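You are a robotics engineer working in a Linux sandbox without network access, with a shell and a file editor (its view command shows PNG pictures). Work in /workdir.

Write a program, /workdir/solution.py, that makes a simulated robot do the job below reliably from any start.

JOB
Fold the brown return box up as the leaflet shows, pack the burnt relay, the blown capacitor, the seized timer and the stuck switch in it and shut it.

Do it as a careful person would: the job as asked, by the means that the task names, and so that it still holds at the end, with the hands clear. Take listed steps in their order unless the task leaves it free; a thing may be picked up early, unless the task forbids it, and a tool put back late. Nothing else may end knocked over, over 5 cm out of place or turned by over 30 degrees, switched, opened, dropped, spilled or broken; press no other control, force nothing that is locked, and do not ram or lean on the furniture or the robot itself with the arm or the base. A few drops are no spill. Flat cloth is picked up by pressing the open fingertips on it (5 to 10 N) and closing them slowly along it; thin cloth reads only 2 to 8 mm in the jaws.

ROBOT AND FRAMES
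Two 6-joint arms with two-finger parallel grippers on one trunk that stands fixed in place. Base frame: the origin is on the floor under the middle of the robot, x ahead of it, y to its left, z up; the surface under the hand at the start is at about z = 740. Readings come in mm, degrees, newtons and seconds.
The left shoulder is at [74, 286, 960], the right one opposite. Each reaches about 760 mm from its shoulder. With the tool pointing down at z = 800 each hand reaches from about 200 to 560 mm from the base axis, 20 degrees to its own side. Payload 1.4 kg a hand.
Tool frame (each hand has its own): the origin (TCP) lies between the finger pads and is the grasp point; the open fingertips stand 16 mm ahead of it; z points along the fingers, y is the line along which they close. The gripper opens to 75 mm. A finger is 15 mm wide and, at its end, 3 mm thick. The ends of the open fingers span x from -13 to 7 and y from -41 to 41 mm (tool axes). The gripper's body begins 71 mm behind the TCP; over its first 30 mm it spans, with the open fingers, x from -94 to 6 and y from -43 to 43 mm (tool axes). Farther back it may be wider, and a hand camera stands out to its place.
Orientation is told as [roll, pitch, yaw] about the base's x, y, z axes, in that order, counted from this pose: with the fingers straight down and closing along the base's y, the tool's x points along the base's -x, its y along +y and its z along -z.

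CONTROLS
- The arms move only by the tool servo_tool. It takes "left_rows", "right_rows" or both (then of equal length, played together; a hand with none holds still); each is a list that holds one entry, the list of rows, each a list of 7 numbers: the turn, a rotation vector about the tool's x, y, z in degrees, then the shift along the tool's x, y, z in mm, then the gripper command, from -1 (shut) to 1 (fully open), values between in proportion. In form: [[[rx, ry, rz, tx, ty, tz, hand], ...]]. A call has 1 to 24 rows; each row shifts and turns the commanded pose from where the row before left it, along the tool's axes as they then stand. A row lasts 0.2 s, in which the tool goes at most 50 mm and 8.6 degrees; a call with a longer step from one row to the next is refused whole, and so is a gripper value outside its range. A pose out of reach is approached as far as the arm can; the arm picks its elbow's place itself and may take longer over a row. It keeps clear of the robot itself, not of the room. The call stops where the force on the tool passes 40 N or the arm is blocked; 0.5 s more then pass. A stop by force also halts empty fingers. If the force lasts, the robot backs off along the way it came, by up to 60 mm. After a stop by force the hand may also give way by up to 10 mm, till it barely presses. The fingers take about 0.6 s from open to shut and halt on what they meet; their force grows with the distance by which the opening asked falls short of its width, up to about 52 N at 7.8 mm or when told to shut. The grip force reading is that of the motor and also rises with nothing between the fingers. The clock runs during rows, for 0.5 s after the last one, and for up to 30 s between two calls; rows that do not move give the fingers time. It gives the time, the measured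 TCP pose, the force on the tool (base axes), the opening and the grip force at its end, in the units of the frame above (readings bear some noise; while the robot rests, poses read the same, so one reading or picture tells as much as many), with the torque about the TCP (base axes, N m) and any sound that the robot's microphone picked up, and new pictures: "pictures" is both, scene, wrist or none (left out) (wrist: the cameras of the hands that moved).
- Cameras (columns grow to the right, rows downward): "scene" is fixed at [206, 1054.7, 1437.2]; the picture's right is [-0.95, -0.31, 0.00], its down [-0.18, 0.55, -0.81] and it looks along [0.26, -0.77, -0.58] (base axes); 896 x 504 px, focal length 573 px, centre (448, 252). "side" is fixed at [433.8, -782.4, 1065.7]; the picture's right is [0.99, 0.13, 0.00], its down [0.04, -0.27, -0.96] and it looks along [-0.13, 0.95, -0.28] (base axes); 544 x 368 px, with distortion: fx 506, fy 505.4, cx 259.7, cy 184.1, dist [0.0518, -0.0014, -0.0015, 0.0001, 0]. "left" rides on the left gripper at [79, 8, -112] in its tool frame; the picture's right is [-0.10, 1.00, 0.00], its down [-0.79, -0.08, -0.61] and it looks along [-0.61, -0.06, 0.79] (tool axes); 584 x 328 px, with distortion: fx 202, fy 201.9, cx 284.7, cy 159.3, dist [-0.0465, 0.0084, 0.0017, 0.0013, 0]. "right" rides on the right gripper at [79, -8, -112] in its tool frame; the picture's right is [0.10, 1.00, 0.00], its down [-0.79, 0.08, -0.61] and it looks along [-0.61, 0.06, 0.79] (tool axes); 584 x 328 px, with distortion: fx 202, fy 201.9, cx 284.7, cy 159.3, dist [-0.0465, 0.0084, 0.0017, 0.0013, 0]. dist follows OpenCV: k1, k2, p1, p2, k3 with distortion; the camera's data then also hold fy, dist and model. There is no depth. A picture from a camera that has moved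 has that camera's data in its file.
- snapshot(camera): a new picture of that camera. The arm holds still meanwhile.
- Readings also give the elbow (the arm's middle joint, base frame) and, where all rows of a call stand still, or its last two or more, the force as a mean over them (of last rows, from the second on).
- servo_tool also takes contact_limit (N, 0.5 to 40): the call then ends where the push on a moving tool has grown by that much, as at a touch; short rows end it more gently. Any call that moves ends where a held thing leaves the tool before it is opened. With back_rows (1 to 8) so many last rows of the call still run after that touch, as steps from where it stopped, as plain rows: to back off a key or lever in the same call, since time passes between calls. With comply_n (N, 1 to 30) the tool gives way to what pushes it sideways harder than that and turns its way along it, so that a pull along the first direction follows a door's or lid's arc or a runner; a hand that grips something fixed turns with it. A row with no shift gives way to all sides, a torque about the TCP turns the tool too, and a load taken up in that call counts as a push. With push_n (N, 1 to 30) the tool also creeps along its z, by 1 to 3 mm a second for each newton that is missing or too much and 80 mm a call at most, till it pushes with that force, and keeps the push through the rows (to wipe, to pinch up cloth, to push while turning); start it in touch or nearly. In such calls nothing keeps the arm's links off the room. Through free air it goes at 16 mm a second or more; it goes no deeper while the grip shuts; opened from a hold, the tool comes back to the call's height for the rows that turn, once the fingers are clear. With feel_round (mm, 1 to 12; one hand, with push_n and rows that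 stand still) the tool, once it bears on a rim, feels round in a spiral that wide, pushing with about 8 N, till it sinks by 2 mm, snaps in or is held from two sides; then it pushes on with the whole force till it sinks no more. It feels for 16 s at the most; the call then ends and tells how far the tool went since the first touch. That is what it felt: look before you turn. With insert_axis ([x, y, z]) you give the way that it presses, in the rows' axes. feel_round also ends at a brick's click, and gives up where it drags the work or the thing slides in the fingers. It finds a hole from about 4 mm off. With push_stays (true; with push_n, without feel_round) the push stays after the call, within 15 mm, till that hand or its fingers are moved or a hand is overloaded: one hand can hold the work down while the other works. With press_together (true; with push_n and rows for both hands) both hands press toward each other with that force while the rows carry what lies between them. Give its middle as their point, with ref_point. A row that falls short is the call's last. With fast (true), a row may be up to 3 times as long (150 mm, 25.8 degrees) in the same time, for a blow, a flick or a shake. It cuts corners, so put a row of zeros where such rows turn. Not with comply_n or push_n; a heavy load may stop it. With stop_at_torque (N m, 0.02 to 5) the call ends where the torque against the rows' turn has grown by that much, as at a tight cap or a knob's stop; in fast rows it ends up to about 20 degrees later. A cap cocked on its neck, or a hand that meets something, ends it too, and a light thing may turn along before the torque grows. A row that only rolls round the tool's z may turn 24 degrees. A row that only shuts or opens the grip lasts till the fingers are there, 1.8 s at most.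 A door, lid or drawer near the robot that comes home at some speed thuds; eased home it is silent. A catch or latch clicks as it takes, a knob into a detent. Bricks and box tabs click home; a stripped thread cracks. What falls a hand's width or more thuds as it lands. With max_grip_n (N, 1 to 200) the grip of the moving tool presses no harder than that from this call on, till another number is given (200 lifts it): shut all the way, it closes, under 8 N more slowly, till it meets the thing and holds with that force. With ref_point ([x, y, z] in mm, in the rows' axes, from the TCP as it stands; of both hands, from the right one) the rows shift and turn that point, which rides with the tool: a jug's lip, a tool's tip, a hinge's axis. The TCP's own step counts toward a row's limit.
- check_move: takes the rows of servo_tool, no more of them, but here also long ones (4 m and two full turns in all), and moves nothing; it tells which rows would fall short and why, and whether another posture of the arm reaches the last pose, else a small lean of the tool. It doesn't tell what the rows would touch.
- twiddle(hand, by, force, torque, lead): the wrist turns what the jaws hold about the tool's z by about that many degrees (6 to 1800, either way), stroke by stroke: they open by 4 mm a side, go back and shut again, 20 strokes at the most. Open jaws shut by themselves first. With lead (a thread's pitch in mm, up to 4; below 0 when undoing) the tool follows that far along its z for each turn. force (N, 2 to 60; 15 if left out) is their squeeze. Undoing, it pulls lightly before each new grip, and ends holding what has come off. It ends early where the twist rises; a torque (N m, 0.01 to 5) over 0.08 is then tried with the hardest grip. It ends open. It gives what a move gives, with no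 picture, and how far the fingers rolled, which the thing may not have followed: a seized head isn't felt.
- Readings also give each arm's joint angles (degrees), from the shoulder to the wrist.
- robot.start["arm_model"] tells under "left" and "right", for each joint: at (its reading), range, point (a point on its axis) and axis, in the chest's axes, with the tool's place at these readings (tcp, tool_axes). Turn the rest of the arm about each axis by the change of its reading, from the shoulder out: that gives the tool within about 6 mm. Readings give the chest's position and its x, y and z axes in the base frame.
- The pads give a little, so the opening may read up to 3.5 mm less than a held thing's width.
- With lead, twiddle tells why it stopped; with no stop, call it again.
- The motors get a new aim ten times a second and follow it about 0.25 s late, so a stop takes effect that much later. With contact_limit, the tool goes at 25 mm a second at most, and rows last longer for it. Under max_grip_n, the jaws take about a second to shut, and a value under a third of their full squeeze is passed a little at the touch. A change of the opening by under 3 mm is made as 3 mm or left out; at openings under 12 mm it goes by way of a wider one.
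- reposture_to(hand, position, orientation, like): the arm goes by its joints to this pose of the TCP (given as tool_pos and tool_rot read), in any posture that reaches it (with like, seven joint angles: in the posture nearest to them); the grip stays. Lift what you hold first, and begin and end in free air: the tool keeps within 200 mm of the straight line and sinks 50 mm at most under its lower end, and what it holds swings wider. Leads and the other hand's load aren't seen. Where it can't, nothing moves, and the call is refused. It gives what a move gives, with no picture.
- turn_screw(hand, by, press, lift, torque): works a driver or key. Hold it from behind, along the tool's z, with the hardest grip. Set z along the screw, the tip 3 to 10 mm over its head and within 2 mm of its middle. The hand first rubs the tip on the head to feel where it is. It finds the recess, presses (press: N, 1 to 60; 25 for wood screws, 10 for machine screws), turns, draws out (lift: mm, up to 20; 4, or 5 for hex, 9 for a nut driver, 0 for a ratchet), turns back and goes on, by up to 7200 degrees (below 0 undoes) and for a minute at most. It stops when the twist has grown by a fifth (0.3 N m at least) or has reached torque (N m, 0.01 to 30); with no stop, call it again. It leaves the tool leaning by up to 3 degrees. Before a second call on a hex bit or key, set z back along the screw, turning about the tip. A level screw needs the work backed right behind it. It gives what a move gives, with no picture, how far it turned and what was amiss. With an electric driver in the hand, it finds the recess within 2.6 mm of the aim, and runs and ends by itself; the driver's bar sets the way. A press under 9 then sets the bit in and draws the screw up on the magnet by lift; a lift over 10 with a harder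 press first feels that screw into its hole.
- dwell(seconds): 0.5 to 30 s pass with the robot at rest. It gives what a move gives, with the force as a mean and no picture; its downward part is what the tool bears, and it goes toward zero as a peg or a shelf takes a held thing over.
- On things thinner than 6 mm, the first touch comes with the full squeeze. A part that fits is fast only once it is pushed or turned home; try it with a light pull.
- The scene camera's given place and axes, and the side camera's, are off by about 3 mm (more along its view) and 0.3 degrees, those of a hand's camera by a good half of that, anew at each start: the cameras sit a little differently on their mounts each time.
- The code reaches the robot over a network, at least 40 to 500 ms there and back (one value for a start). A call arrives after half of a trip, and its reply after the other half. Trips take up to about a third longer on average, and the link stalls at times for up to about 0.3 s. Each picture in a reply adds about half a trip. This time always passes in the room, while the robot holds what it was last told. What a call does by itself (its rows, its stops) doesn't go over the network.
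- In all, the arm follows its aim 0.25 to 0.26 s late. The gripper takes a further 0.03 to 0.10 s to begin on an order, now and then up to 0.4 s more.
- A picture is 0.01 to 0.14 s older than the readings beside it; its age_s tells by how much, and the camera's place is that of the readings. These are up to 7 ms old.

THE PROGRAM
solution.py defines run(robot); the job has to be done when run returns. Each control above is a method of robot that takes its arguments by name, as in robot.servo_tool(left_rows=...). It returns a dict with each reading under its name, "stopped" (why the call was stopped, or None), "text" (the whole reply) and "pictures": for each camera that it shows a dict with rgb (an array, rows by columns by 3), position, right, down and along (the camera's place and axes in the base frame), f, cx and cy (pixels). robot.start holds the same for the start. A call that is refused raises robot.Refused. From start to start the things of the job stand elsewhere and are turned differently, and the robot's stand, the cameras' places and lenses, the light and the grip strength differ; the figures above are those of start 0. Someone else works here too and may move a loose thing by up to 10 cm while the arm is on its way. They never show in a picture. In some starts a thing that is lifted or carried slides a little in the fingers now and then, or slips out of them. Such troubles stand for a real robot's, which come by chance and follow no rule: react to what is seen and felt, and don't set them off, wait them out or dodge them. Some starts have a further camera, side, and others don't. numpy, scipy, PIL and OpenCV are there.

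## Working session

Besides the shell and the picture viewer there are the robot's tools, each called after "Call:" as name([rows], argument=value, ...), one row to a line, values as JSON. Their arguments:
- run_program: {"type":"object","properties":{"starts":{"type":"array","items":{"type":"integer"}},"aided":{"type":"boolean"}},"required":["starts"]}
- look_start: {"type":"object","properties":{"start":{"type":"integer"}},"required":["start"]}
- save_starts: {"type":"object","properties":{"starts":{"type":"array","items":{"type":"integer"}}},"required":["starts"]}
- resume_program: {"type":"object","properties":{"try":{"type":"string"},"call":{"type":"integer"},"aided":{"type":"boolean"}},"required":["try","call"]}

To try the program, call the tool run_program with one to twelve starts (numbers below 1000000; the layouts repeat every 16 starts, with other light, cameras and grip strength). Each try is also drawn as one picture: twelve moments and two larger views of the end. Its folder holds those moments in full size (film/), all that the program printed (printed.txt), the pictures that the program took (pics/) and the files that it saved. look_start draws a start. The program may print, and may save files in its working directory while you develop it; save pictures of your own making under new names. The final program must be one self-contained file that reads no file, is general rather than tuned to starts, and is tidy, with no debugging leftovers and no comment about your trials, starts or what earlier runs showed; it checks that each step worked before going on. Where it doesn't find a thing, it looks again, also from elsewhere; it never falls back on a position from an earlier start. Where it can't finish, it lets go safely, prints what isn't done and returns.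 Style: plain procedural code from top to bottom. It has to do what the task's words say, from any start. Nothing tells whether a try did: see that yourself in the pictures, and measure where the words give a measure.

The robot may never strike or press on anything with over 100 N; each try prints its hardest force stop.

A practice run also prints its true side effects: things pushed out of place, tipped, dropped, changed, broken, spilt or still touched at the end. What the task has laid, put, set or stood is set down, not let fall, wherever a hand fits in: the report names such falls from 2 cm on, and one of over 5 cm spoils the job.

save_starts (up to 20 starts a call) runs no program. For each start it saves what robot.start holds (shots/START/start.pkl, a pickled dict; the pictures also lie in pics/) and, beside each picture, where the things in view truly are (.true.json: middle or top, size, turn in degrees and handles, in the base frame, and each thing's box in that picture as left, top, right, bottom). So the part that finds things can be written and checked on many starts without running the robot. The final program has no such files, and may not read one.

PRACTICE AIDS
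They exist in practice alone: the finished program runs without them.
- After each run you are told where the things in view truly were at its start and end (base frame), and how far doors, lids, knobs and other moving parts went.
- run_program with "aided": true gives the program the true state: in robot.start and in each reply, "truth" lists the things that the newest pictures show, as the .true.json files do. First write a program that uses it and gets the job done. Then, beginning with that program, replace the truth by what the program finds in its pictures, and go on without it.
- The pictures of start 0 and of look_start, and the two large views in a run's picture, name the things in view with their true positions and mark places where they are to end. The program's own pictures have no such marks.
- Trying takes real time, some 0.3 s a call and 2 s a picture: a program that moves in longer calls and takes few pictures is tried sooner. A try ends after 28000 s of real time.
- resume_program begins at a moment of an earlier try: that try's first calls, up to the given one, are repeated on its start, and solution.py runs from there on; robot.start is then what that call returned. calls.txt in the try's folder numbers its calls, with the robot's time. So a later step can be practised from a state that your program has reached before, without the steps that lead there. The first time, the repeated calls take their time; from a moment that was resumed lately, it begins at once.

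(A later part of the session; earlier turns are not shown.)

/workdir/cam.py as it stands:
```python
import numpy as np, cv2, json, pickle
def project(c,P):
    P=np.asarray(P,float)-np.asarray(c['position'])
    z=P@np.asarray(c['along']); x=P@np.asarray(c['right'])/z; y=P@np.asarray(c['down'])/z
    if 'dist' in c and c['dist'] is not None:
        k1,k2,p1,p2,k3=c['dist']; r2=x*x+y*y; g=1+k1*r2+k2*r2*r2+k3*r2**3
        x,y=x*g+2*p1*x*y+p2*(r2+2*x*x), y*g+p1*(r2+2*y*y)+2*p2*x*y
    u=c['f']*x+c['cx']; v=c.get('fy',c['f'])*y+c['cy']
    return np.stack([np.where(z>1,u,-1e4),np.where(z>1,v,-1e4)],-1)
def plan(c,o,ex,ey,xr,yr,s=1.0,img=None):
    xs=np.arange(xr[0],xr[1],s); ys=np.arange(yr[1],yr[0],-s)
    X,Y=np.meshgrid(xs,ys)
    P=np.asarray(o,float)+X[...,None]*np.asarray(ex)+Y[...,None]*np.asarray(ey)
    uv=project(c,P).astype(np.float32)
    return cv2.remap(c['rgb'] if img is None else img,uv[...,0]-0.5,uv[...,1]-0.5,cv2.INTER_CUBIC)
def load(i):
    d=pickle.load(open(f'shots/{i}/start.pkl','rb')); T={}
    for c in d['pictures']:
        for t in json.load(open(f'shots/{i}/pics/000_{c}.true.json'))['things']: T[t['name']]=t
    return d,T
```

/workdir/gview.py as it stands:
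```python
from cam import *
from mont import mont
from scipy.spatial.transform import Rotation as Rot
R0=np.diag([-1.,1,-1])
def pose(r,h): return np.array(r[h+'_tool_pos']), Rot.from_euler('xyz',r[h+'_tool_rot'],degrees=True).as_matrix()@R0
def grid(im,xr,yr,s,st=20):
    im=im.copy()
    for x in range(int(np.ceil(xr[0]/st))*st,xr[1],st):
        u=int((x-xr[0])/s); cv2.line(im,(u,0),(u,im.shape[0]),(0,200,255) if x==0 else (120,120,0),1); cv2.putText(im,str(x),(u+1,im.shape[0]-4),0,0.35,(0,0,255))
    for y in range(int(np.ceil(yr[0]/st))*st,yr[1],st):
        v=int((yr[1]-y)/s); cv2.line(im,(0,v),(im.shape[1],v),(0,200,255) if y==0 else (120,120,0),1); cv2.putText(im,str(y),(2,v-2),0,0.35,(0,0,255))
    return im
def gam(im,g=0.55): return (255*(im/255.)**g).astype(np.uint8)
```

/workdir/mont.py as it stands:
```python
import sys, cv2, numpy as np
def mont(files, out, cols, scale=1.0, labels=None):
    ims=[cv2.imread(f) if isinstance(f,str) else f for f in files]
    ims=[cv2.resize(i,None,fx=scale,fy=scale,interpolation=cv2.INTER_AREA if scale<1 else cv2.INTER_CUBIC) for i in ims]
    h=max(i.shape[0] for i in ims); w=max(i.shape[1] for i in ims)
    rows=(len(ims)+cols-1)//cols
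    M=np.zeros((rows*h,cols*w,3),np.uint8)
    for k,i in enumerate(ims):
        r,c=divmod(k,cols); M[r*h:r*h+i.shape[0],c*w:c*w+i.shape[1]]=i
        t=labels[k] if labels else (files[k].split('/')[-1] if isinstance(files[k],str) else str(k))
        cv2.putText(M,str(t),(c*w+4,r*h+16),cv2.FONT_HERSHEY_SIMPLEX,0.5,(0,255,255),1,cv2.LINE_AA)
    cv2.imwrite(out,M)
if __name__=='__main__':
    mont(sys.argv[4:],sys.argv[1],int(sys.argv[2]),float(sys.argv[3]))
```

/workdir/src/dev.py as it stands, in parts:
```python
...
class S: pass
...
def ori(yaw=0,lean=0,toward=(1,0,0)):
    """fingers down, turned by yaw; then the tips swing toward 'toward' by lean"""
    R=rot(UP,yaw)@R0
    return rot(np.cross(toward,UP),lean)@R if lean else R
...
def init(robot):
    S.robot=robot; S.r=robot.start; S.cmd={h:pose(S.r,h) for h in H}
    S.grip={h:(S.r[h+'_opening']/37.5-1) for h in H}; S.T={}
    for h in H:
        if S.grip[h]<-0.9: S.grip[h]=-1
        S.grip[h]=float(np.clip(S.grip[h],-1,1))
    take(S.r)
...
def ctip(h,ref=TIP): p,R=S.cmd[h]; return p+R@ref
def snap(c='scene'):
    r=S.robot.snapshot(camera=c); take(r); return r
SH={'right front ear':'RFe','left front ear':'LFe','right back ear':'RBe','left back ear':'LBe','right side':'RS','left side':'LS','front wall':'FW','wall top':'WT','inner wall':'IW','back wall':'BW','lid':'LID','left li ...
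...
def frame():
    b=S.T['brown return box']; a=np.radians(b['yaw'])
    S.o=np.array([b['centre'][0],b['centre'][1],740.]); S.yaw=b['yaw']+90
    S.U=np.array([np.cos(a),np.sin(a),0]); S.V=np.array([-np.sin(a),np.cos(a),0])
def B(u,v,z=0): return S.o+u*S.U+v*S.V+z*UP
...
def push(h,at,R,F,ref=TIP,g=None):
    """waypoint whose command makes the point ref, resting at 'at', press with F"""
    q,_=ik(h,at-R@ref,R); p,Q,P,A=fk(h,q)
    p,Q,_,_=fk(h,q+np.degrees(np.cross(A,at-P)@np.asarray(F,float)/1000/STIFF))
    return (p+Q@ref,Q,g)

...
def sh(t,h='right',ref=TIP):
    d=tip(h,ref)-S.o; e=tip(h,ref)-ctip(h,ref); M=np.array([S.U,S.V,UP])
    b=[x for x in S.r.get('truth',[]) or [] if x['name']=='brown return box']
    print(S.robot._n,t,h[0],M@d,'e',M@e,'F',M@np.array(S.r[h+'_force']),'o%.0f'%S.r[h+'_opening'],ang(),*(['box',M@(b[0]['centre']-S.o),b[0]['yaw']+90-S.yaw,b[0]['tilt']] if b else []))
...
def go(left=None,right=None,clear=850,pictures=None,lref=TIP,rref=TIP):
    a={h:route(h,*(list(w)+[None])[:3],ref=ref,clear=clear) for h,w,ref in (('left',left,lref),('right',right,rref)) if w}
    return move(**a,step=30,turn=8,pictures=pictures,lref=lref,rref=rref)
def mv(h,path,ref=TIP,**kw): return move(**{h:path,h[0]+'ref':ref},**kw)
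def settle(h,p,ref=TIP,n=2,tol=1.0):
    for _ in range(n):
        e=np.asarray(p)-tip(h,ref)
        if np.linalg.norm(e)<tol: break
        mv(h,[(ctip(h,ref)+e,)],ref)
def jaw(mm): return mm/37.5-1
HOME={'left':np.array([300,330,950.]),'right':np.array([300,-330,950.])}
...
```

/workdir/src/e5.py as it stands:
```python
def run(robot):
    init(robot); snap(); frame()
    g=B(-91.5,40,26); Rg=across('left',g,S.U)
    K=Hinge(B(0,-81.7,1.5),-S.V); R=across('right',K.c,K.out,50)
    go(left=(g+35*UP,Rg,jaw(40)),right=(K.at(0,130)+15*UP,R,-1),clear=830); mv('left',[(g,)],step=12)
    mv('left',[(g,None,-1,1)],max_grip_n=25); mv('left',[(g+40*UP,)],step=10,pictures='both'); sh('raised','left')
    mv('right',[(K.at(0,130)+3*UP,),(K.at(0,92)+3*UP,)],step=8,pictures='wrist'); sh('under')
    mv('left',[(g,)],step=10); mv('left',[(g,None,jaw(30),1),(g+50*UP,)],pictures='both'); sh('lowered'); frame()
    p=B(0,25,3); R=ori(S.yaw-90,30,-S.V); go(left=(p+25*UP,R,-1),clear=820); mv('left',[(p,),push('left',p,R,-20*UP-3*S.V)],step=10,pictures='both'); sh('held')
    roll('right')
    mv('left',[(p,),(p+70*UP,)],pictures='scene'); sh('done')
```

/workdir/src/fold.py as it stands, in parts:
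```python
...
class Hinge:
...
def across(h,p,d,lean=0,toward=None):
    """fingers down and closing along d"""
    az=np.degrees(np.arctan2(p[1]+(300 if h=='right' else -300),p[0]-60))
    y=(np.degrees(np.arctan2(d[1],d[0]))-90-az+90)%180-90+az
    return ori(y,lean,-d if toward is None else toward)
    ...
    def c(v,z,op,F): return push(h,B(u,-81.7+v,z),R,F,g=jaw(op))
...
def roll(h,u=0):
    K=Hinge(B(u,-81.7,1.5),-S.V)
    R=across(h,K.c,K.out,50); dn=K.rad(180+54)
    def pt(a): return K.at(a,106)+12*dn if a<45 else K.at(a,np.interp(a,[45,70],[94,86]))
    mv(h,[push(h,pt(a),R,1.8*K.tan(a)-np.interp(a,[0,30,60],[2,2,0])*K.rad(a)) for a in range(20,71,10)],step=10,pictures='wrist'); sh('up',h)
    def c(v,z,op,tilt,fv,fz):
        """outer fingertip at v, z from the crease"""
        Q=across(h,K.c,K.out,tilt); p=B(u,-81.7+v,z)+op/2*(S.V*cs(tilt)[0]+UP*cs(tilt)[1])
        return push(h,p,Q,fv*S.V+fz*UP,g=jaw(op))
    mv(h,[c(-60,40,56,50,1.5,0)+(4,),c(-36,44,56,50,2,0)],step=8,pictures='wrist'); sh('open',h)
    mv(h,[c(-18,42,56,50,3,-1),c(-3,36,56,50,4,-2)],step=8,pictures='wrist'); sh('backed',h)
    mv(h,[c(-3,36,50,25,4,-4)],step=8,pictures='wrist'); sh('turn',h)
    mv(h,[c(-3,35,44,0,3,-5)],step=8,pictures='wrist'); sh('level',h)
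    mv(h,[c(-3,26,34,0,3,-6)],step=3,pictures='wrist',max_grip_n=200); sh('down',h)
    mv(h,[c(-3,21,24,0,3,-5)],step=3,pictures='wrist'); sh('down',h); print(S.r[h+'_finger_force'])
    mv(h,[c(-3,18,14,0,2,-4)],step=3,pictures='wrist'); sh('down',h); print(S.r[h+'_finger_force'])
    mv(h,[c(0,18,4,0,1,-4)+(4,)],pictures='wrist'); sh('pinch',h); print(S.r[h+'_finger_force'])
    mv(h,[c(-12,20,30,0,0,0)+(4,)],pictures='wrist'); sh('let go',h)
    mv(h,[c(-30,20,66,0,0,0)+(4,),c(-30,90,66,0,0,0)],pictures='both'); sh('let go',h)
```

Call:
resume_program(try="015_start8", call=151, aided=true)

```text
start 8: the program ran to its end; ended at 414 s after 22 calls; force stops 0; side effects: none; picture: runs/019_start8/film.png
truly, at the start (base frame, mm): brown return box middle [312.0, 97.0, 741.0], turned -94.0 degrees; burnt relay middle [457.0, -112.0, 750.0], turned 40.0 degrees; brown return box inside top [314.0, 97.0, 743.0], turned -94.0 degrees; blown capacitor middle [372.0, -146.0, 750.0], turned 150.0 degrees; seized timer middle [378.0, -219.0, 751.0], turned -89.0 degrees; stuck switch middle [259.0, -134.0, 750.0], turned 139.0 degrees; brown return box left side middle [321.0, 213.0, 741.0], turned to 0.0 degrees (shut 90.0, open 0.0); brown return box back wall middle [418.0, 89.0, 741.0], turned to -0.0 degrees (shut 90.0, open 0.0); brown return box front wall middle [206.0, 106.0, 741.0], turned to -0.0 degrees (shut 90.0, open 0.0); brown return box right side middle [303.0, -18.0, 741.0], turned to 0.0 degrees (shut 90.0, open 0.0); brown return box wall top middle [178.0, 108.0, 741.0], turned to -0.0 degrees (shut 90.0, open 0.0); brown return box left back ear middle [426.0, 205.0, 741.0], turned to 0.0 degrees (shut 90.0, open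 0.0); brown return box left front ear middle [214.0, 221.0, 741.0], turned to -0.0 degrees (shut 90.0, open 0.0); brown return box inner wall middle [151.0, 110.0, 741.0], turned to -0.0 degrees (shut 90.0, open 0.0); brown return box right back ear middle [409.0, -26.0, 741.0], turned to 0.0 degrees (shut 90.0, open 0.0); brown return box right front ear middle [196.0, -10.0, 741.0], turned to -0.0 degrees (shut 90.0, open 0.0)
truly, at the end (base frame, mm): brown return box middle [399.0, -104.0, 742.0], turned -5.0 degrees; burnt relay middle [304.0, -444.0, 750.0], turned -35.0 degrees; brown return box inside top [399.0, -103.0, 743.0], turned -5.0 degrees; blown capacitor middle [381.0, -445.0, 750.0], turned 145.0 degrees; seized timer middle [469.0, -452.0, 751.0], turned 148.0 degrees; stuck switch middle [295.0, -361.0, 750.0], turned 153.0 degrees; brown return box inner wall middle [391.0, -196.0, 802.0], turned to 31.5 degrees (shut 90.0, open 0.0); brown return box wall top middle [389.0, -215.0, 783.0], turned to 55.9 degrees (shut 90.0, open 0.0); brown return box front wall middle [391.0, -201.0, 761.0], turned to 51.8 degrees (shut 90.0, open 0.0); brown return box left back ear middle [343.0, -20.0, 766.0], turned to 87.7 degrees (shut 90.0, open 0.0); brown return box right back ear middle [471.0, -25.0, 766.0], turned to 74.4 degrees (shut 90.0, open 0.0); brown return box left front ear middle [330.0, -178.0, 766.0], turned to 87.7 degrees (shut 90.0, open 0.0); brown return box right front ear middle [454.0, -189.0, 766.0], turned to 87.4 degrees (shut 90.0, open 0.0); brown return box back wall middle [409.0, 1.0, 742.0], turned to 0.0 degrees (shut 90.0, open 0.0); brown return box right side middle [490.0, -112.0, 766.0], turned to 90.0 degrees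 (shut 90.0, open 0.0); brown return box left side middle [308.0, -96.0, 766.0], turned to 90.4 degrees (shut 90.0, open 0.0)
truly, parts that move: brown return box left side turns from 90 (shut) to 0 (open) degrees: 0 at the start, 0 to 90.4 on the way, 90.4 at the end; brown return box back wall turns from 90 (shut) to 0 (open) degrees: -0 at the start, -1.6 to 0.2 on the way, 0 at the end; brown return box front wall turns from 90 (shut) to 0 (open) degrees: -0 at the start, -0 to 90.6 on the way, 51.8 at the end; brown return box right side turns from 90 (shut) to 0 (open) degrees: 0 at the start, 0 to 90 on the way, 90 at the end; brown return box wall top turns from 90 (shut) to 0 (open) degrees: -0 at the start, -0 to 98.4 on the way, 55.9 at the end; brown return box left back ear turns from 90 (shut) to 0 (open) degrees: 0 at the start, 0 to 87.9 on the way, 87.7 at the end; brown return box left front ear turns from 90 (shut) to 0 (open) degrees: -0 at the start, -0 to 93.6 on the way, 87.7 at the end; brown return box inner wall turns from 90 (shut) to 0 (open) degrees: -0 at the start, -0 to 61.8 on the way, 31.5 at the end
6 raised l [-91.3  43.9  59.4] e [ 0.2  3.9 -6.6] F [-0.6  0.4 -0.5] o2 RFe=84 LFe=83 RBe=74 LBe=88 LS=80 box [ 1.1 -6.  18. ] -5.0 8
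7 under r [  -1.7 -180.     1.9] e [-1.7 -6.3 -2.6] F [ 1.3 -2.7  0.1] o0 RFe=84 LFe=83 RBe=74 LBe=88 LS=80 FW=2 box [-2.1  3.  18. ] -4.0 9
9 lowered r [  -0.5 -178.7    1. ] e [-0.5 -5.  -3.5] F [ 1.2 -1.3 -0.9] o0 RFe=84 LFe=83 RBe=74 LBe=88 RS=89 LS=88 FW=2 WT=2 IW=2 box [-1.1  5.   2. ] -4.0 0
11 held r [  13.2 -182.8    1.1] e [-0.4 -4.6 -3.4] F [ 0.1 -1.  -1.3] o0 RFe=84 LFe=83 RBe=74 LBe=88 RS=89 LS=88 FW=3 WT=2 IW=2 box [-0.1  1.   1. ] 0.0 0
12 up r [  -0.3 -113.2   84.6] e [ 0.6 -7.9 -2.9] F [ 0.9 -2.1 -0.3] o0 RFe=87 LFe=86 RBe=74 LBe=88 RS=88 LS=86 FW=64 WT=9 IW=8 box [-0.1  1.   1. ] 0.0 0
13 open r [  -2.4 -100.9   67.2] e [-1.2 -6.7 -1.8] F [ 1.3 -2.8 -0.1] o56 RFe=89 LFe=89 RBe=74 LBe=88 RS=87 LS=86 FW=85 WT=6 IW=6 box [-0.1  1.   1. ] 0.0 0
14 backed r [ -1.7 -70.1  58.8] e [  1.4 -10.6   1.7] F [-1.  -4.   1.2] o56 RFe=90 LFe=91 RBe=74 LBe=88 RS=87 LS=86 FW=91 WT=32 IW=13 box [-0.1  1.   1. ] 0.0 0
15 turn r [ -1.5 -58.1  48.6] e [ 0.1 -6.4  5.5] F [ 0.2 -2.9  2.5] o50 RFe=90 LFe=94 RBe=74 LBe=88 RS=88 LS=87 FW=91 WT=68 IW=12 box [-0.1  1.   1. ] 0.0 0
16 level r [ -1.9 -55.7  37.7] e [-3.9 -7.5 10.8] F [-1.1 -3.1  4.1] o44 RFe=90 LFe=93 RBe=74 LBe=88 RS=90 LS=90 FW=90 WT=96 IW=12 box [-0.1  1.   1. ] 0.0 0
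17 down r [ -2.  -60.4  36.3] e [-3.4 -6.5 20.2] F [-0.6 -0.9  8.9] o35 RFe=90 LFe=92 RBe=74 LBe=88 RS=90 LS=90 FW=90 WT=98 IW=17 box [-0.1  1.   1. ] 0.0 0
18 down r [ -2.4 -65.4  34.3] e [-4.2 -7.1 21.1] F [-1.  -2.2  9.8] o24 RFe=90 LFe=90 RBe=74 LBe=88 RS=90 LS=90 FW=90 WT=98 IW=34 box [-0.1  1.   1. ] 0.0 0
9.1
19 down r [ -1.9 -71.6  33.4] e [-2.8 -3.1 21.9] F [-1.2 -0.4  9.8] o15 RFe=90 LFe=90 RBe=74 LBe=88 RS=90 LS=90 FW=90 WT=97 IW=60 box [-0.1  1.   1. ] 0.0 0
11.2
20 pinch r [ -1.6 -73.7  33.3] e [-1.1  2.4 22.4] F [-0.9 -1.2 10.2] o14 RFe=90 LFe=90 RBe=74 LBe=88 RS=90 LS=90 FW=90 WT=96 IW=62 box [-0.1  1.   1. ] 0.0 0
55.3
21 let go r [ -0.9 -71.2  29.3] e [-0.9  7.5  9.3] F [-2.   1.4  2.3] o30 RFe=90 LFe=90 RBe=74 LBe=88 RS=90 LS=90 FW=88 WT=94 IW=47 box [-0.1  1.   1. ] 0.0 0
22 let go r [ -3.5 -78.1  89.7] e [-3.5  0.6 -0.3] F [-1.6  0.4 -1.5] o66 RFe=87 LFe=88 RBe=74 LBe=88 RS=90 LS=90 FW=52 WT=56 IW=32 box [-0.1  1.   1. ] 0.0 0
23 done r [ -3.2 -78.4  89.9] e [-3.2  0.3 -0.1] F [-0.7 -0.1 -0.2] o66 RFe=87 LFe=88 RBe=74 LBe=88 RS=90 LS=90 FW=52 WT=56 IW=32 box [-0.1  1.   2. ] 0.0 0
```

```bash
cd /workdir; python3 - <<'E'
s=open('src/fold.py').read()
i=s.rindex("    mv(h,[c(-3,26,34,0,3,-6)]"); j=s.rindex("    mv(h,[c(-12,20,30")
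s=s[:i]+"""    mv(h,[c(-3,28,44,0,1,-12)],step=4,pictures='wrist',max_grip_n=200); sh('down',h)
    mv(h,[c(-3,20,39,0,0,-15)],step=4,pictures='wrist'); sh('down',h); print(S.r[h+'_finger_force'])
    mv(h,[c(-3,14,31,0,0,-15)],step=4,pictures='wrist'); sh('down',h); print(S.r[h+'_finger_force'])
    mv(h,[c(-3,12,26,0,0,-8)+(3,)],pictures='wrist'); sh('down',h); print(S.r[h+'_finger_force'])
    for op in (22,18,14,9,3):
        mv(h,[c(-3,12,op,0,0,0)+(3,)],pictures='wrist'); sh('pinch',h); print(S.r[h+'_finger_force'])
"""+s[j:]
open('src/fold.py','w').write(s)
E
cat src/dev.py src/fold.py src/e5.py > solution.py
```

```text
(no output)
```

Call:
resume_program(try="015_start8", call=151, aided=true)

```text
start 8: the program ran to its end; ended at 421 s after 27 calls; force stops 0; side effects: none; picture: runs/020_start8/film.png
truly, at the start (base frame, mm): brown return box middle [312.0, 97.0, 741.0], turned -94.0 degrees; burnt relay middle [457.0, -112.0, 750.0], turned 40.0 degrees; brown return box inside top [314.0, 97.0, 743.0], turned -94.0 degrees; blown capacitor middle [372.0, -146.0, 750.0], turned 150.0 degrees; seized timer middle [378.0, -219.0, 751.0], turned -89.0 degrees; stuck switch middle [259.0, -134.0, 750.0], turned 139.0 degrees; brown return box left side middle [321.0, 213.0, 741.0], turned to 0.0 degrees (shut 90.0, open 0.0); brown return box back wall middle [418.0, 89.0, 741.0], turned to -0.0 degrees (shut 90.0, open 0.0); brown return box front wall middle [206.0, 106.0, 741.0], turned to -0.0 degrees (shut 90.0, open 0.0); brown return box right side middle [303.0, -18.0, 741.0], turned to 0.0 degrees (shut 90.0, open 0.0); brown return box wall top middle [178.0, 108.0, 741.0], turned to -0.0 degrees (shut 90.0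, open 0.0); brown return box left back ear middle [426.0, 205.0, 741.0], turned to 0.0 degrees (shut 90.0, open 0.0); brown return box left front ear middle [214.0, 221.0, 741.0], turned to -0.0 degrees (shut 90.0, open 0.0); brown return box inner wall middle [151.0, 110.0, 741.0], turned to -0.0 degrees (shut 90.0, open 0.0); brown return box right back ear middle [409.0, -26.0, 741.0], turned to 0.0 degrees (shut 90.0, open 0.0); brown return box right front ear middle [196.0, -10.0, 741.0], turned to -0.0 degrees (shut 90.0, open 0.0)
truly, at the end (base frame, mm): brown return box middle [401.0, -110.0, 742.0], turned -8.0 degrees; burnt relay middle [304.0, -444.0, 750.0], turned -35.0 degrees; brown return box inside top [401.0, -108.0, 743.0], turned -8.0 degrees; blown capacitor middle [381.0, -445.0, 750.0], turned 145.0 degrees; seized timer middle [469.0, -452.0, 751.0], turned 148.0 degrees; stuck switch middle [295.0, -361.0, 750.0], turned 153.0 degrees; brown return box wall top middle [390.0, -188.0, 792.0], turned to 69.9 degrees (shut 90.0, open 0.0); brown return box inner wall middle [391.0, -184.0, 769.0], turned to 108.3 degrees (shut 90.0, open 0.0); brown return box front wall middle [390.0, -191.0, 766.0], turned to 89.8 degrees (shut 90.0, open 0.0); brown return box right front ear middle [452.0, -196.0, 766.0], turned to 89.6 degrees (shut 90.0, open 0.0); brown return box left front ear middle [329.0, -179.0, 766.0], turned to 89.6 degrees (shut 90.0, open 0.0); brown return box right side middle [491.0, -122.0, 766.0], turned to 90.0 degrees (shut 90.0, open 0.0); brown return box left side middle [310.0, -98.0, 766.0], turned to 90.4 degrees (shut 90.0, open 0.0); brown return box right back ear middle [477.0, -34.0, 766.0], turned to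 74.3 degrees (shut 90.0, open 0.0); brown return box left back ear middle [348.0, -23.0, 766.0], turned to 87.5 degrees (shut 90.0, open 0.0); brown return box back wall middle [415.0, -5.0, 742.0], turned to 0.0 degrees (shut 90.0, open 0.0)
truly, parts that move: brown return box left side turns from 90 (shut) to 0 (open) degrees: 0 at the start, 0 to 90.5 on the way, 90.4 at the end; brown return box back wall turns from 90 (shut) to 0 (open) degrees: -0 at the start, -1.7 to 1.1 on the way, 0 at the end; brown return box front wall turns from 90 (shut) to 0 (open) degrees: -0 at the start, -0 to 90.6 on the way, 89.8 at the end; brown return box right side turns from 90 (shut) to 0 (open) degrees: 0 at the start, 0 to 90 on the way, 90 at the end; brown return box wall top turns from 90 (shut) to 0 (open) degrees: -0 at the start, -0 to 98.1 on the way, 69.9 at the end; brown return box left back ear turns from 90 (shut) to 0 (open) degrees: 0 at the start, 0 to 87.9 on the way, 87.5 at the end; brown return box left front ear turns from 90 (shut) to 0 (open) degrees: -0 at the start, -0 to 93.7 on the way, 89.6 at the end; brown return box inner wall turns from 90 (shut) to 0 (open) degrees: -0 at the start, -0 to 108.3 on the way, 108.3 at the end
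=94 RBe=74 LBe=88 RS=88 LS=87 FW=91 WT=68 IW=12 box [-1.1  0.9  1. ] 0.0 0
16 level r [ -1.7 -55.2  38. ] e [-3.7 -6.9 11.2] F [-0.9 -3.1  4.4] o44 RFe=90 LFe=93 RBe=74 LBe=88 RS=90 LS=90 FW=90 WT=95 IW=12 box [-1.1  0.9  1. ] 0.0 0
17 down r [ -1.9 -57.6  18.9] e [ 2.6  6.2 14.2] F [-0.5 -0.3  4.8] o44 RFe=90 LFe=92 RBe=74 LBe=88 RS=90 LS=90 FW=90 WT=98 IW=34 box [-1.1  0.9  1. ] 0.0 0
18 down r [ -1.6 -61.9   2.5] e [ 6.4 12.  11.6] F [1.  2.3 3.3] o39 RFe=90 LFe=90 RBe=74 LBe=88 RS=90 LS=90 FW=90 WT=98 IW=45 box [-1.1  0.9  1. ] 0.0 0
1.8
   ! 406.4 ['stopped in row 2 (right hand): the held thing left the tool; the commanded pose is now the measured one']
19 down r [ -3.2 -64.    2.7] e [0. 0. 0.] F [ 0.4 -0.3 -0.6] o31 RFe=90 LFe=90 RBe=74 LBe=88 RS=90 LS=90 FW=90 WT=97 IW=57 box [-1.  -0.1  2. ] 0.0 0
5.5
   ! 408.1 ['stopped in row 3 (right hand): the held thing left the tool; the commanded pose is now the measured one']
20 down r [ -1.9 -71.9   2.2] e [0. 0. 0.] F [0.8 0.9 0.7] o26 RFe=90 LFe=90 RBe=74 LBe=88 RS=90 LS=90 FW=89 WT=80 IW=86 box [-0.1  1.   1. ] -1.0 0
0.2
21 pinch r [ -3.5 -72.7   6.8] e [-3.5  1.  -5.2] F [ 0.2  0.1 -1.6] o22 RFe=90 LFe=90 RBe=74 LBe=88 RS=90 LS=90 FW=89 WT=83 IW=82 box [ 0.2 -2.   3. ] -2.0 1
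5.4
   ! 411.5 ['stopped in row 3 (right hand): the held thing left the tool; the commanded pose is now the measured one']
22 pinch r [ -2.9 -76.7   9.4] e [0. 0. 0.] F [-2.4 -0.7 -0.7] o18 RFe=90 LFe=90 RBe=74 LBe=88 RS=90 LS=90 FW=90 WT=70 IW=108 box [ 1.2 -1.9  2. ] -1.0 0
0.0
23 pinch r [ -2.  -78.3   9.4] e [-2.  -0.6 -2.6] F [ 0.3 -0.6 -1.3] o15 RFe=90 LFe=90 RBe=74 LBe=88 RS=90 LS=90 FW=90 WT=70 IW=108 box [ 1.2 -1.9  2. ] -1.0 0
0.0
24 pinch r [ -1.6 -79.4  10.3] e [-1.6  0.8 -1.7] F [1.2 0.4 0.4] o9 RFe=90 LFe=90 RBe=74 LBe=88 RS=90 LS=90 FW=90 WT=73 IW=107 box [ 1.3 -2.9  2. ] -2.0 0
4.8
25 pinch r [ -2.3 -81.5  10. ] e [-2.3  1.7 -2. ] F [1.8 0.7 0.3] o9 RFe=90 LFe=90 RBe=74 LBe=88 RS=90 LS=90 FW=90 WT=73 IW=108 box [ 1.3 -3.9  2. ] -3.0 0
38.5
26 let go r [ -2.  -80.5  16.6] e [-2.  -1.8 -3.4] F [ 0.3 -0.5 -0.3] o30 RFe=90 LFe=90 RBe=74 LBe=88 RS=90 LS=90 FW=90 WT=70 IW=108 box [ 1.4 -4.9  2. ] -3.0 0
27 let go r [ -2.1 -80.1  86.2] e [-2.1 -1.4 -3.8] F [-2.  -1.3 -1.1] o66 RFe=90 LFe=90 RBe=74 LBe=88 RS=90 LS=90 FW=90 WT=70 IW=108 box [ 1.4 -4.9  2. ] -3.0 0
28 done r [ -1.6 -80.2  86.4] e [-1.6 -1.5 -3.6] F [-0.7  0.9 -1.8] o66 RFe=90 LFe=90 RBe=74 LBe=88 RS=90 LS=90 FW=90 WT=70 IW=108 box [ 1.4 -4.9  2. ] -3.0 0
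```

```bash
cd /workdir; grep -i -n "sound\|click" runs/020_start8/printed.txt runs/020_start8/calls.txt; tail -2 runs/020_start8/calls.txt; python3 -c "
import cv2,glob
from mont import mont
f=sorted(glob.glob('runs/020_start8/pics/*_right.png'))
z=lambda p:cv2.resize(cv2.imread(p)[0:200,180:400],None,fx=3.4,fy=3.4,interpolation=cv2.INTER_CUBIC)
from gview import gam
mont([gam(z(f[-2])),gam(z(f[-1]))],'v/a.png',2,1)
"
```

```text
177 419.0 s servo_tool
178 421.2 s servo_tool
```

View /workdir/v/a.png

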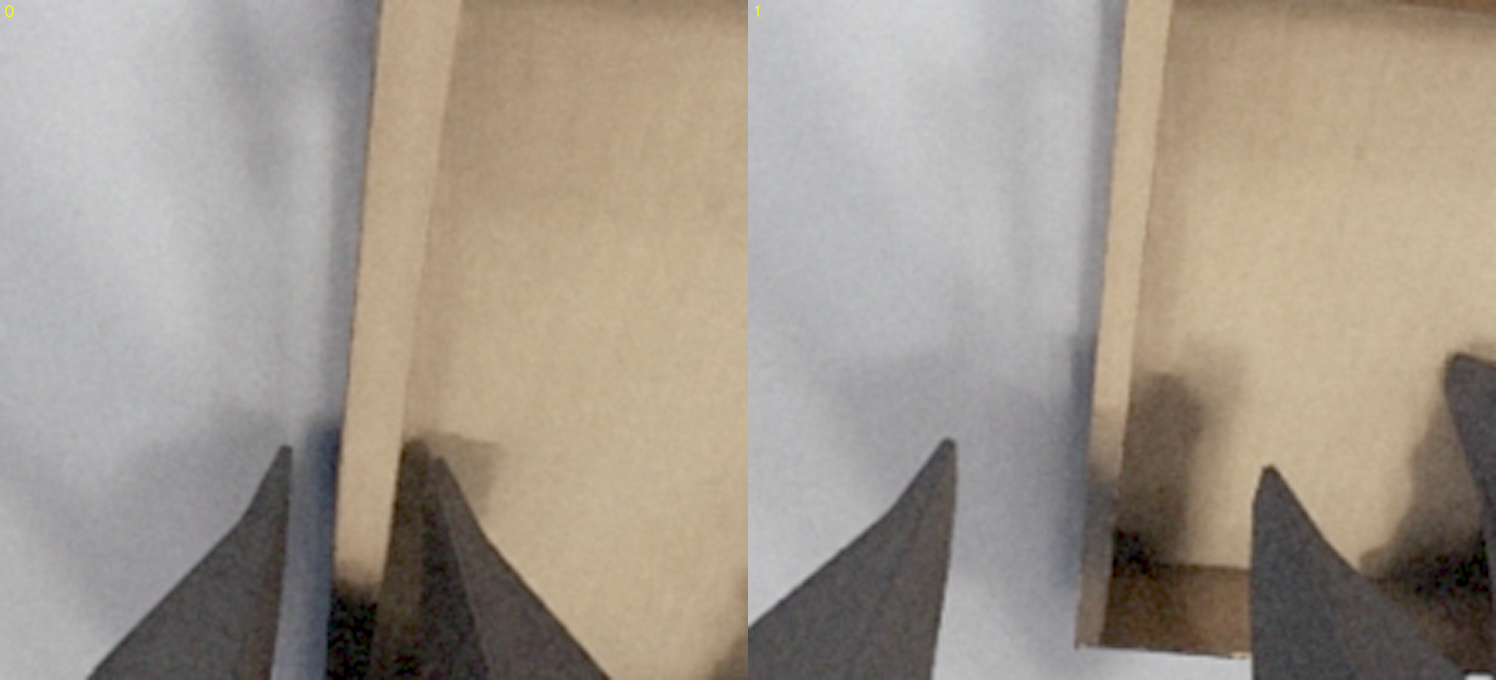

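```bash
cd /workdir; cat > src/e6.py <<'E'
def run(robot):
    init(robot); snap(); frame(); h='right'
    print([k for k in robot.start])
    go(left=(HOME['left'],ori(0)))
    R=across(h,S.o,S.U); p=B(0,-77,55)
    go(right=(p+15*UP,R,-1),clear=820); settle(h,p+15*UP)
    for F in (5,12,20,30):
        mv(h,[(p,),push(h,p,R,-F*UP)] if F==5 else [push(h,p,R,-F*UP)],step=5,pictures='wrist'); sh('press %d'%F)
    print(S.r['text'])
    mv(h,[(p,),(p+50*UP,)],pictures='both'); sh('free')
E
cat src/dev.py src/fold.py src/e6.py > solution.py
```

```text
(no output)
```

Call:
resume_program(try="020_start8", call=178, aided=true)

```text
start 8: the program ran to its end; ended at 438 s after 9 calls; force stops 0; side effects: none; picture: runs/021_start8/film.png
truly, at the start (base frame, mm): brown return box middle [312.0, 97.0, 741.0], turned -94.0 degrees; burnt relay middle [457.0, -112.0, 750.0], turned 40.0 degrees; brown return box inside top [314.0, 97.0, 743.0], turned -94.0 degrees; blown capacitor middle [372.0, -146.0, 750.0], turned 150.0 degrees; seized timer middle [378.0, -219.0, 751.0], turned -89.0 degrees; stuck switch middle [259.0, -134.0, 750.0], turned 139.0 degrees; brown return box left side middle [321.0, 213.0, 741.0], turned to 0.0 degrees (shut 90.0, open 0.0); brown return box back wall middle [418.0, 89.0, 741.0], turned to -0.0 degrees (shut 90.0, open 0.0); brown return box front wall middle [206.0, 106.0, 741.0], turned to -0.0 degrees (shut 90.0, open 0.0); brown return box right side middle [303.0, -18.0, 741.0], turned to 0.0 degrees (shut 90.0, open 0.0); brown return box wall top middle [178.0, 108.0, 741.0], turned to -0.0 degrees (shut 90.0, open 0.0); brown return box left back ear middle [426.0, 205.0, 741.0], turned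 to 0.0 degrees (shut 90.0, open 0.0); brown return box left front ear middle [214.0, 221.0, 741.0], turned to -0.0 degrees (shut 90.0, open 0.0); brown return box inner wall middle [151.0, 110.0, 741.0], turned to -0.0 degrees (shut 90.0, open 0.0); brown return box right back ear middle [409.0, -26.0, 741.0], turned to 0.0 degrees (shut 90.0, open 0.0); brown return box right front ear middle [196.0, -10.0, 741.0], turned to -0.0 degrees (shut 90.0, open 0.0)
truly, at the end (base frame, mm): brown return box middle [401.0, -110.0, 742.0], turned -8.0 degrees; burnt relay middle [304.0, -444.0, 750.0], turned -35.0 degrees; brown return box inside top [401.0, -108.0, 743.0], turned -8.0 degrees; blown capacitor middle [381.0, -445.0, 750.0], turned 145.0 degrees; seized timer middle [469.0, -452.0, 751.0], turned 148.0 degrees; stuck switch middle [295.0, -361.0, 750.0], turned 153.0 degrees; brown return box wall top middle [390.0, -188.0, 792.0], turned to 70.1 degrees (shut 90.0, open 0.0); brown return box inner wall middle [391.0, -184.0, 769.0], turned to 107.8 degrees (shut 90.0, open 0.0); brown return box front wall middle [390.0, -191.0, 766.0], turned to 89.7 degrees (shut 90.0, open 0.0); brown return box right front ear middle [452.0, -196.0, 766.0], turned to 89.6 degrees (shut 90.0, open 0.0); brown return box left front ear middle [329.0, -179.0, 766.0], turned to 89.6 degrees (shut 90.0, open 0.0); brown return box right side middle [491.0, -122.0, 766.0], turned to 90.0 degrees (shut 90.0, open 0.0); brown return box left side middle [310.0, -98.0, 766.0], turned to 90.4 degrees (shut 90.0, open 0.0); brown return box left back ear middle [348.0, -23.0, 766.0], turned to 87.5 degrees (shut 90.0, open 0.0); brown return box right back ear middle [477.0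, -34.0, 766.0], turned to 74.3 degrees (shut 90.0, open 0.0); brown return box back wall middle [415.0, -5.0, 742.0], turned to 0.0 degrees (shut 90.0, open 0.0)
truly, parts that move: brown return box left side turns from 90 (shut) to 0 (open) degrees: 0 at the start, 0 to 90.5 on the way, 90.4 at the end; brown return box back wall turns from 90 (shut) to 0 (open) degrees: -0 at the start, -1.7 to 1.1 on the way, 0 at the end; brown return box front wall turns from 90 (shut) to 0 (open) degrees: -0 at the start, -0 to 90.6 on the way, 89.7 at the end; brown return box right side turns from 90 (shut) to 0 (open) degrees: 0 at the start, 0 to 90 on the way, 90 at the end; brown return box wall top turns from 90 (shut) to 0 (open) degrees: -0 at the start, -0 to 98.1 on the way, 70.1 at the end; brown return box left back ear turns from 90 (shut) to 0 (open) degrees: 0 at the start, 0 to 87.9 on the way, 87.5 at the end; brown return box left front ear turns from 90 (shut) to 0 (open) degrees: -0 at the start, -0 to 93.7 on the way, 89.6 at the end; brown return box inner wall turns from 90 (shut) to 0 (open) degrees: -0 at the start, -0 to 108.3 on the way, 107.8 at the end
['stopped', 'text', 'time_s', 'left_tool_pos', 'left_tool_rot', 'left_force', 'left_ft_torque', 'left_opening', 'left_finger_force', 'left_joint angles', 'left_elbow', 'right_tool_pos', 'right_tool_rot', 'right_force', 'right_ft_torque', 'right_opening', 'right_finger_force', 'right_joint angles', 'right_elbow', "left joints allow a turn about the tool's z of", 'chest position', 'chest axes', 'truth', 'pictures', 'arm_model']
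6 press 5 r [ -1.5 -76.3  52.9] e [4.6 0.6 7.7] F [-0.7 -0.5  2.2] o0 RFe=90 LFe=90 RBe=74 LBe=88 RS=90 LS=90 FW=90 WT=70 IW=108 box [0. 0. 1.] 0.0 0
7 press 12 r [ -1.9 -75.9  52. ] e [13.1  1.2 20.2] F [ 0.6 -0.8  8.4] o0 RFe=90 LFe=90 RBe=74 LBe=88 RS=90 LS=90 FW=90 WT=70 IW=108 box [0. 0. 1.] 0.0 0
8 press 20 r [ -2.3 -75.3  50.8] e [23.5  2.3 33.7] F [ 0.5  0.3 16.2] o0 RFe=90 LFe=90 RBe=74 LBe=88 RS=90 LS=90 FW=90 WT=70 IW=108 box [0. 0. 1.] 0.0 0
9 press 30 r [ -2.8 -75.7  49.4] e [37.3  3.  49.8] F [-0.1 -0.  25.3] o0 RFe=90 LFe=90 RBe=74 LBe=88 RS=90 LS=90 FW=90 WT=70 IW=108 box [0. 0. 1.] 0.0 0
time_s: 436.2
left_tool_pos: [302.6, 329.5, 969.4]
left_tool_rot: [-0.6, -0.5, 0.1]
left_force: [0.9, 0.1, -0.1]
left_ft_torque: [0.02, -0.04, -0.02]
left_opening: 0.0
left_finger_force: 23.2
left_joint angles: [-6.2, 3.2, 0.0, 103.6, 72.8, 89.4, -6.1]
left_elbow: [94.0, 304.1, 1224.0]
right_tool_pos: [387.8, -184.8, 805.4]
right_tool_rot: [0.5, -0.6, 81.9]
right_force: [-0.1, 0.0, 25.3]
right_ft_torque: [0.14, -0.04, -0.03]
right_opening: 0.0
right_finger_force: 43.1
right_joint angles: [25.0, 31.8, 0.0, 105.2, 43.1, 89.2, -56.9]
right_elbow: [204.1, -233.2, 1184.1]
right joints allow a turn about the tool's z of: [180.0, -60.0]
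chest position: [-0.1, 0.1, 960.0]
chest axes: [[1.0, 0.0, 0.0003], [0.0, 1.0, -0.0001], [-0.0003, 0.0001, 1.0]]
10 free r [  0.7 -77.9 104.9] e [ 0.7 -0.9 -0.1] F [-1.3 -1.1 -0.5] o0 RFe=90 LFe=90 RBe=74 LBe=88 RS=90 LS=90 FW=90 WT=70 IW=108 box [0. 0. 2.] 0.0 0
```

```bash
cd /workdir; cat > src/e6.py <<'E'
def fine(t):
    T={SH.get(x['name'][17:]):x['now'] for x in S.r.get('truth',[])}
    print(t,[T.get(k) for k in ('FW','WT','IW','RFe','LFe')],S.r['right_opening'],S.r['right_finger_force'],[k for k in S.r if 'sound' in k or 'hear' in k])
def run(robot):
    init(robot); snap(); frame(); h='right'
    R=across(h,S.o,S.V); p=B(30,-78,10)
    go(right=(p+60*UP,R,jaw(35)),clear=830); mv(h,[(p,)],step=10); settle(h,p)
    for op in (14,10,7,4,30):
        mv(h,[(ctip(h),None,jaw(op),1),(ctip(h),None,None,5)],pictures='wrist'); fine('op %d'%op)
    q=B(-55,-76,54); Q=ori(S.yaw-90,42,-S.V)
    go(left=(q+15*UP,Q,-1),clear=830); settle('left',q+15*UP)
    mv('left',[(q,),push('left',q,Q,-15*UP)],step=6,pictures='wrist'); sh('press','left')
    for op in (14,10,7,4,-1,10,30):
        mv(h,[(ctip(h),None,max(-1,jaw(op)),1),(ctip(h),None,None,5)],pictures='wrist'); fine('op %d'%op)
    mv('left',[(q,),(q+30*UP+30*S.V,)]); mv(h,[(p+80*UP,)],pictures='both'); fine('free')
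E
cat src/dev.py src/fold.py src/e6.py > solution.py
```

```text
(no output)
```

Call:
resume_program(try="021_start8", call=187, aided=true)

```text
start 8: the program crashed; ended at 447 s after 6 calls; force stops 0; side effects: none; picture: runs/022_start8/film.png
truly, at the start (base frame, mm): brown return box middle [312.0, 97.0, 741.0], turned -94.0 degrees; burnt relay middle [457.0, -112.0, 750.0], turned 40.0 degrees; brown return box inside top [314.0, 97.0, 743.0], turned -94.0 degrees; blown capacitor middle [372.0, -146.0, 750.0], turned 150.0 degrees; seized timer middle [378.0, -219.0, 751.0], turned -89.0 degrees; stuck switch middle [259.0, -134.0, 750.0], turned 139.0 degrees; brown return box left side middle [321.0, 213.0, 741.0], turned to 0.0 degrees (shut 90.0, open 0.0); brown return box back wall middle [418.0, 89.0, 741.0], turned to -0.0 degrees (shut 90.0, open 0.0); brown return box front wall middle [206.0, 106.0, 741.0], turned to -0.0 degrees (shut 90.0, open 0.0); brown return box right side middle [303.0, -18.0, 741.0], turned to 0.0 degrees (shut 90.0, open 0.0); brown return box wall top middle [178.0, 108.0, 741.0], turned to -0.0 degrees (shut 90.0, open 0.0); brown return box left back ear middle [426.0, 205.0, 741.0], turned to 0.0 degrees (shut 90.0, open 0.0); brown return box left front ear middle [214.0, 221.0, 741.0], turned to -0.0 degrees (shut 90.0, open 0.0); brown return box inner wall middle [151.0, 110.0, 741.0], turned to -0.0 degrees (shut 90.0, open 0.0); brown return box right back ear middle [409.0, -26.0, 741.0], turned to 0.0 degrees (shut 90.0, open 0.0); brown return box right front ear middle [196.0, -10.0, 741.0], turned to -0.0 degrees (shut 90.0, open 0.0)
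truly, at the end (base frame, mm): brown return box middle [401.0, -112.0, 742.0], turned -8.0 degrees; burnt relay middle [304.0, -444.0, 750.0], turned -35.0 degrees; brown return box inside top [401.0, -110.0, 743.0], turned -8.0 degrees; blown capacitor middle [381.0, -445.0, 750.0], turned 145.0 degrees; seized timer middle [469.0, -452.0, 751.0], turned 148.0 degrees; stuck switch middle [295.0, -361.0, 750.0], turned 153.0 degrees; brown return box front wall middle [389.0, -193.0, 766.0], turned to 89.7 degrees (shut 90.0, open 0.0); brown return box inner wall middle [390.0, -186.0, 769.0], turned to 108.0 degrees (shut 90.0, open 0.0); brown return box wall top middle [390.0, -190.0, 792.0], turned to 69.9 degrees (shut 90.0, open 0.0); brown return box left front ear middle [328.0, -181.0, 766.0], turned to 89.6 degrees (shut 90.0, open 0.0); brown return box right side middle [491.0, -125.0, 766.0], turned to 90.0 degrees (shut 90.0, open 0.0); brown return box left side middle [310.0, -100.0, 766.0], turned to 90.4 degrees (shut 90.0, open 0.0); brown return box right back ear middle [477.0, -36.0, 766.0], turned to 74.3 degrees (shut 90.0, open 0.0); brown return box left back ear middle [348.0, -25.0, 766.0], turned to 87.5 degrees (shut 90.0, open 0.0); brown return box back wall middle [415.0, -7.0, 742.0], turned to -0.0 degrees (shut 90.0, open 0.0); brown return box lid middle [429.0, 93.0, 741.0], turned to 0.0 degrees (shut 90.0, open 0.0)
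truly, parts that move: brown return box left side turns from 90 (shut) to 0 (open) degrees: 0 at the start, 0 to 90.4 on the way, 90.4 at the end; brown return box back wall turns from 90 (shut) to 0 (open) degrees: -0 at the start, -0 to -0 on the way, -0 at the end; brown return box front wall turns from 90 (shut) to 0 (open) degrees: -0 at the start, -0 to 89.8 on the way, 89.7 at the end; brown return box right side turns from 90 (shut) to 0 (open) degrees: 0 at the start, 0 to 90 on the way, 90 at the end; brown return box wall top turns from 90 (shut) to 0 (open) degrees: -0 at the start, -0 to 70.3 on the way, 69.9 at the end; brown return box left back ear turns from 90 (shut) to 0 (open) degrees: 0 at the start, 0 to 87.5 on the way, 87.5 at the end; brown return box left front ear turns from 90 (shut) to 0 (open) degrees: -0 at the start, -0 to 89.6 on the way, 89.6 at the end; brown return box inner wall turns from 90 (shut) to 0 (open) degrees: -0 at the start, -0 to 108.3 on the way, 108 at the end
Traceback (most recent call last):
  File "solution.py", line 258, in run
    mv(h,[(ctip(h),None,jaw(op),1),(ctip(h),None,None,5)],pictures='wrist'); fine('op %d'%op)
                                                                             ~~~~^^^^^^^^^^^^
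  File "solution.py", line 251, in fine
    T={SH.get(x['name'][17:]):x['now'] for x in S.r.get('truth',[])}
                              ~^^^^^^^
KeyError: 'now'
```

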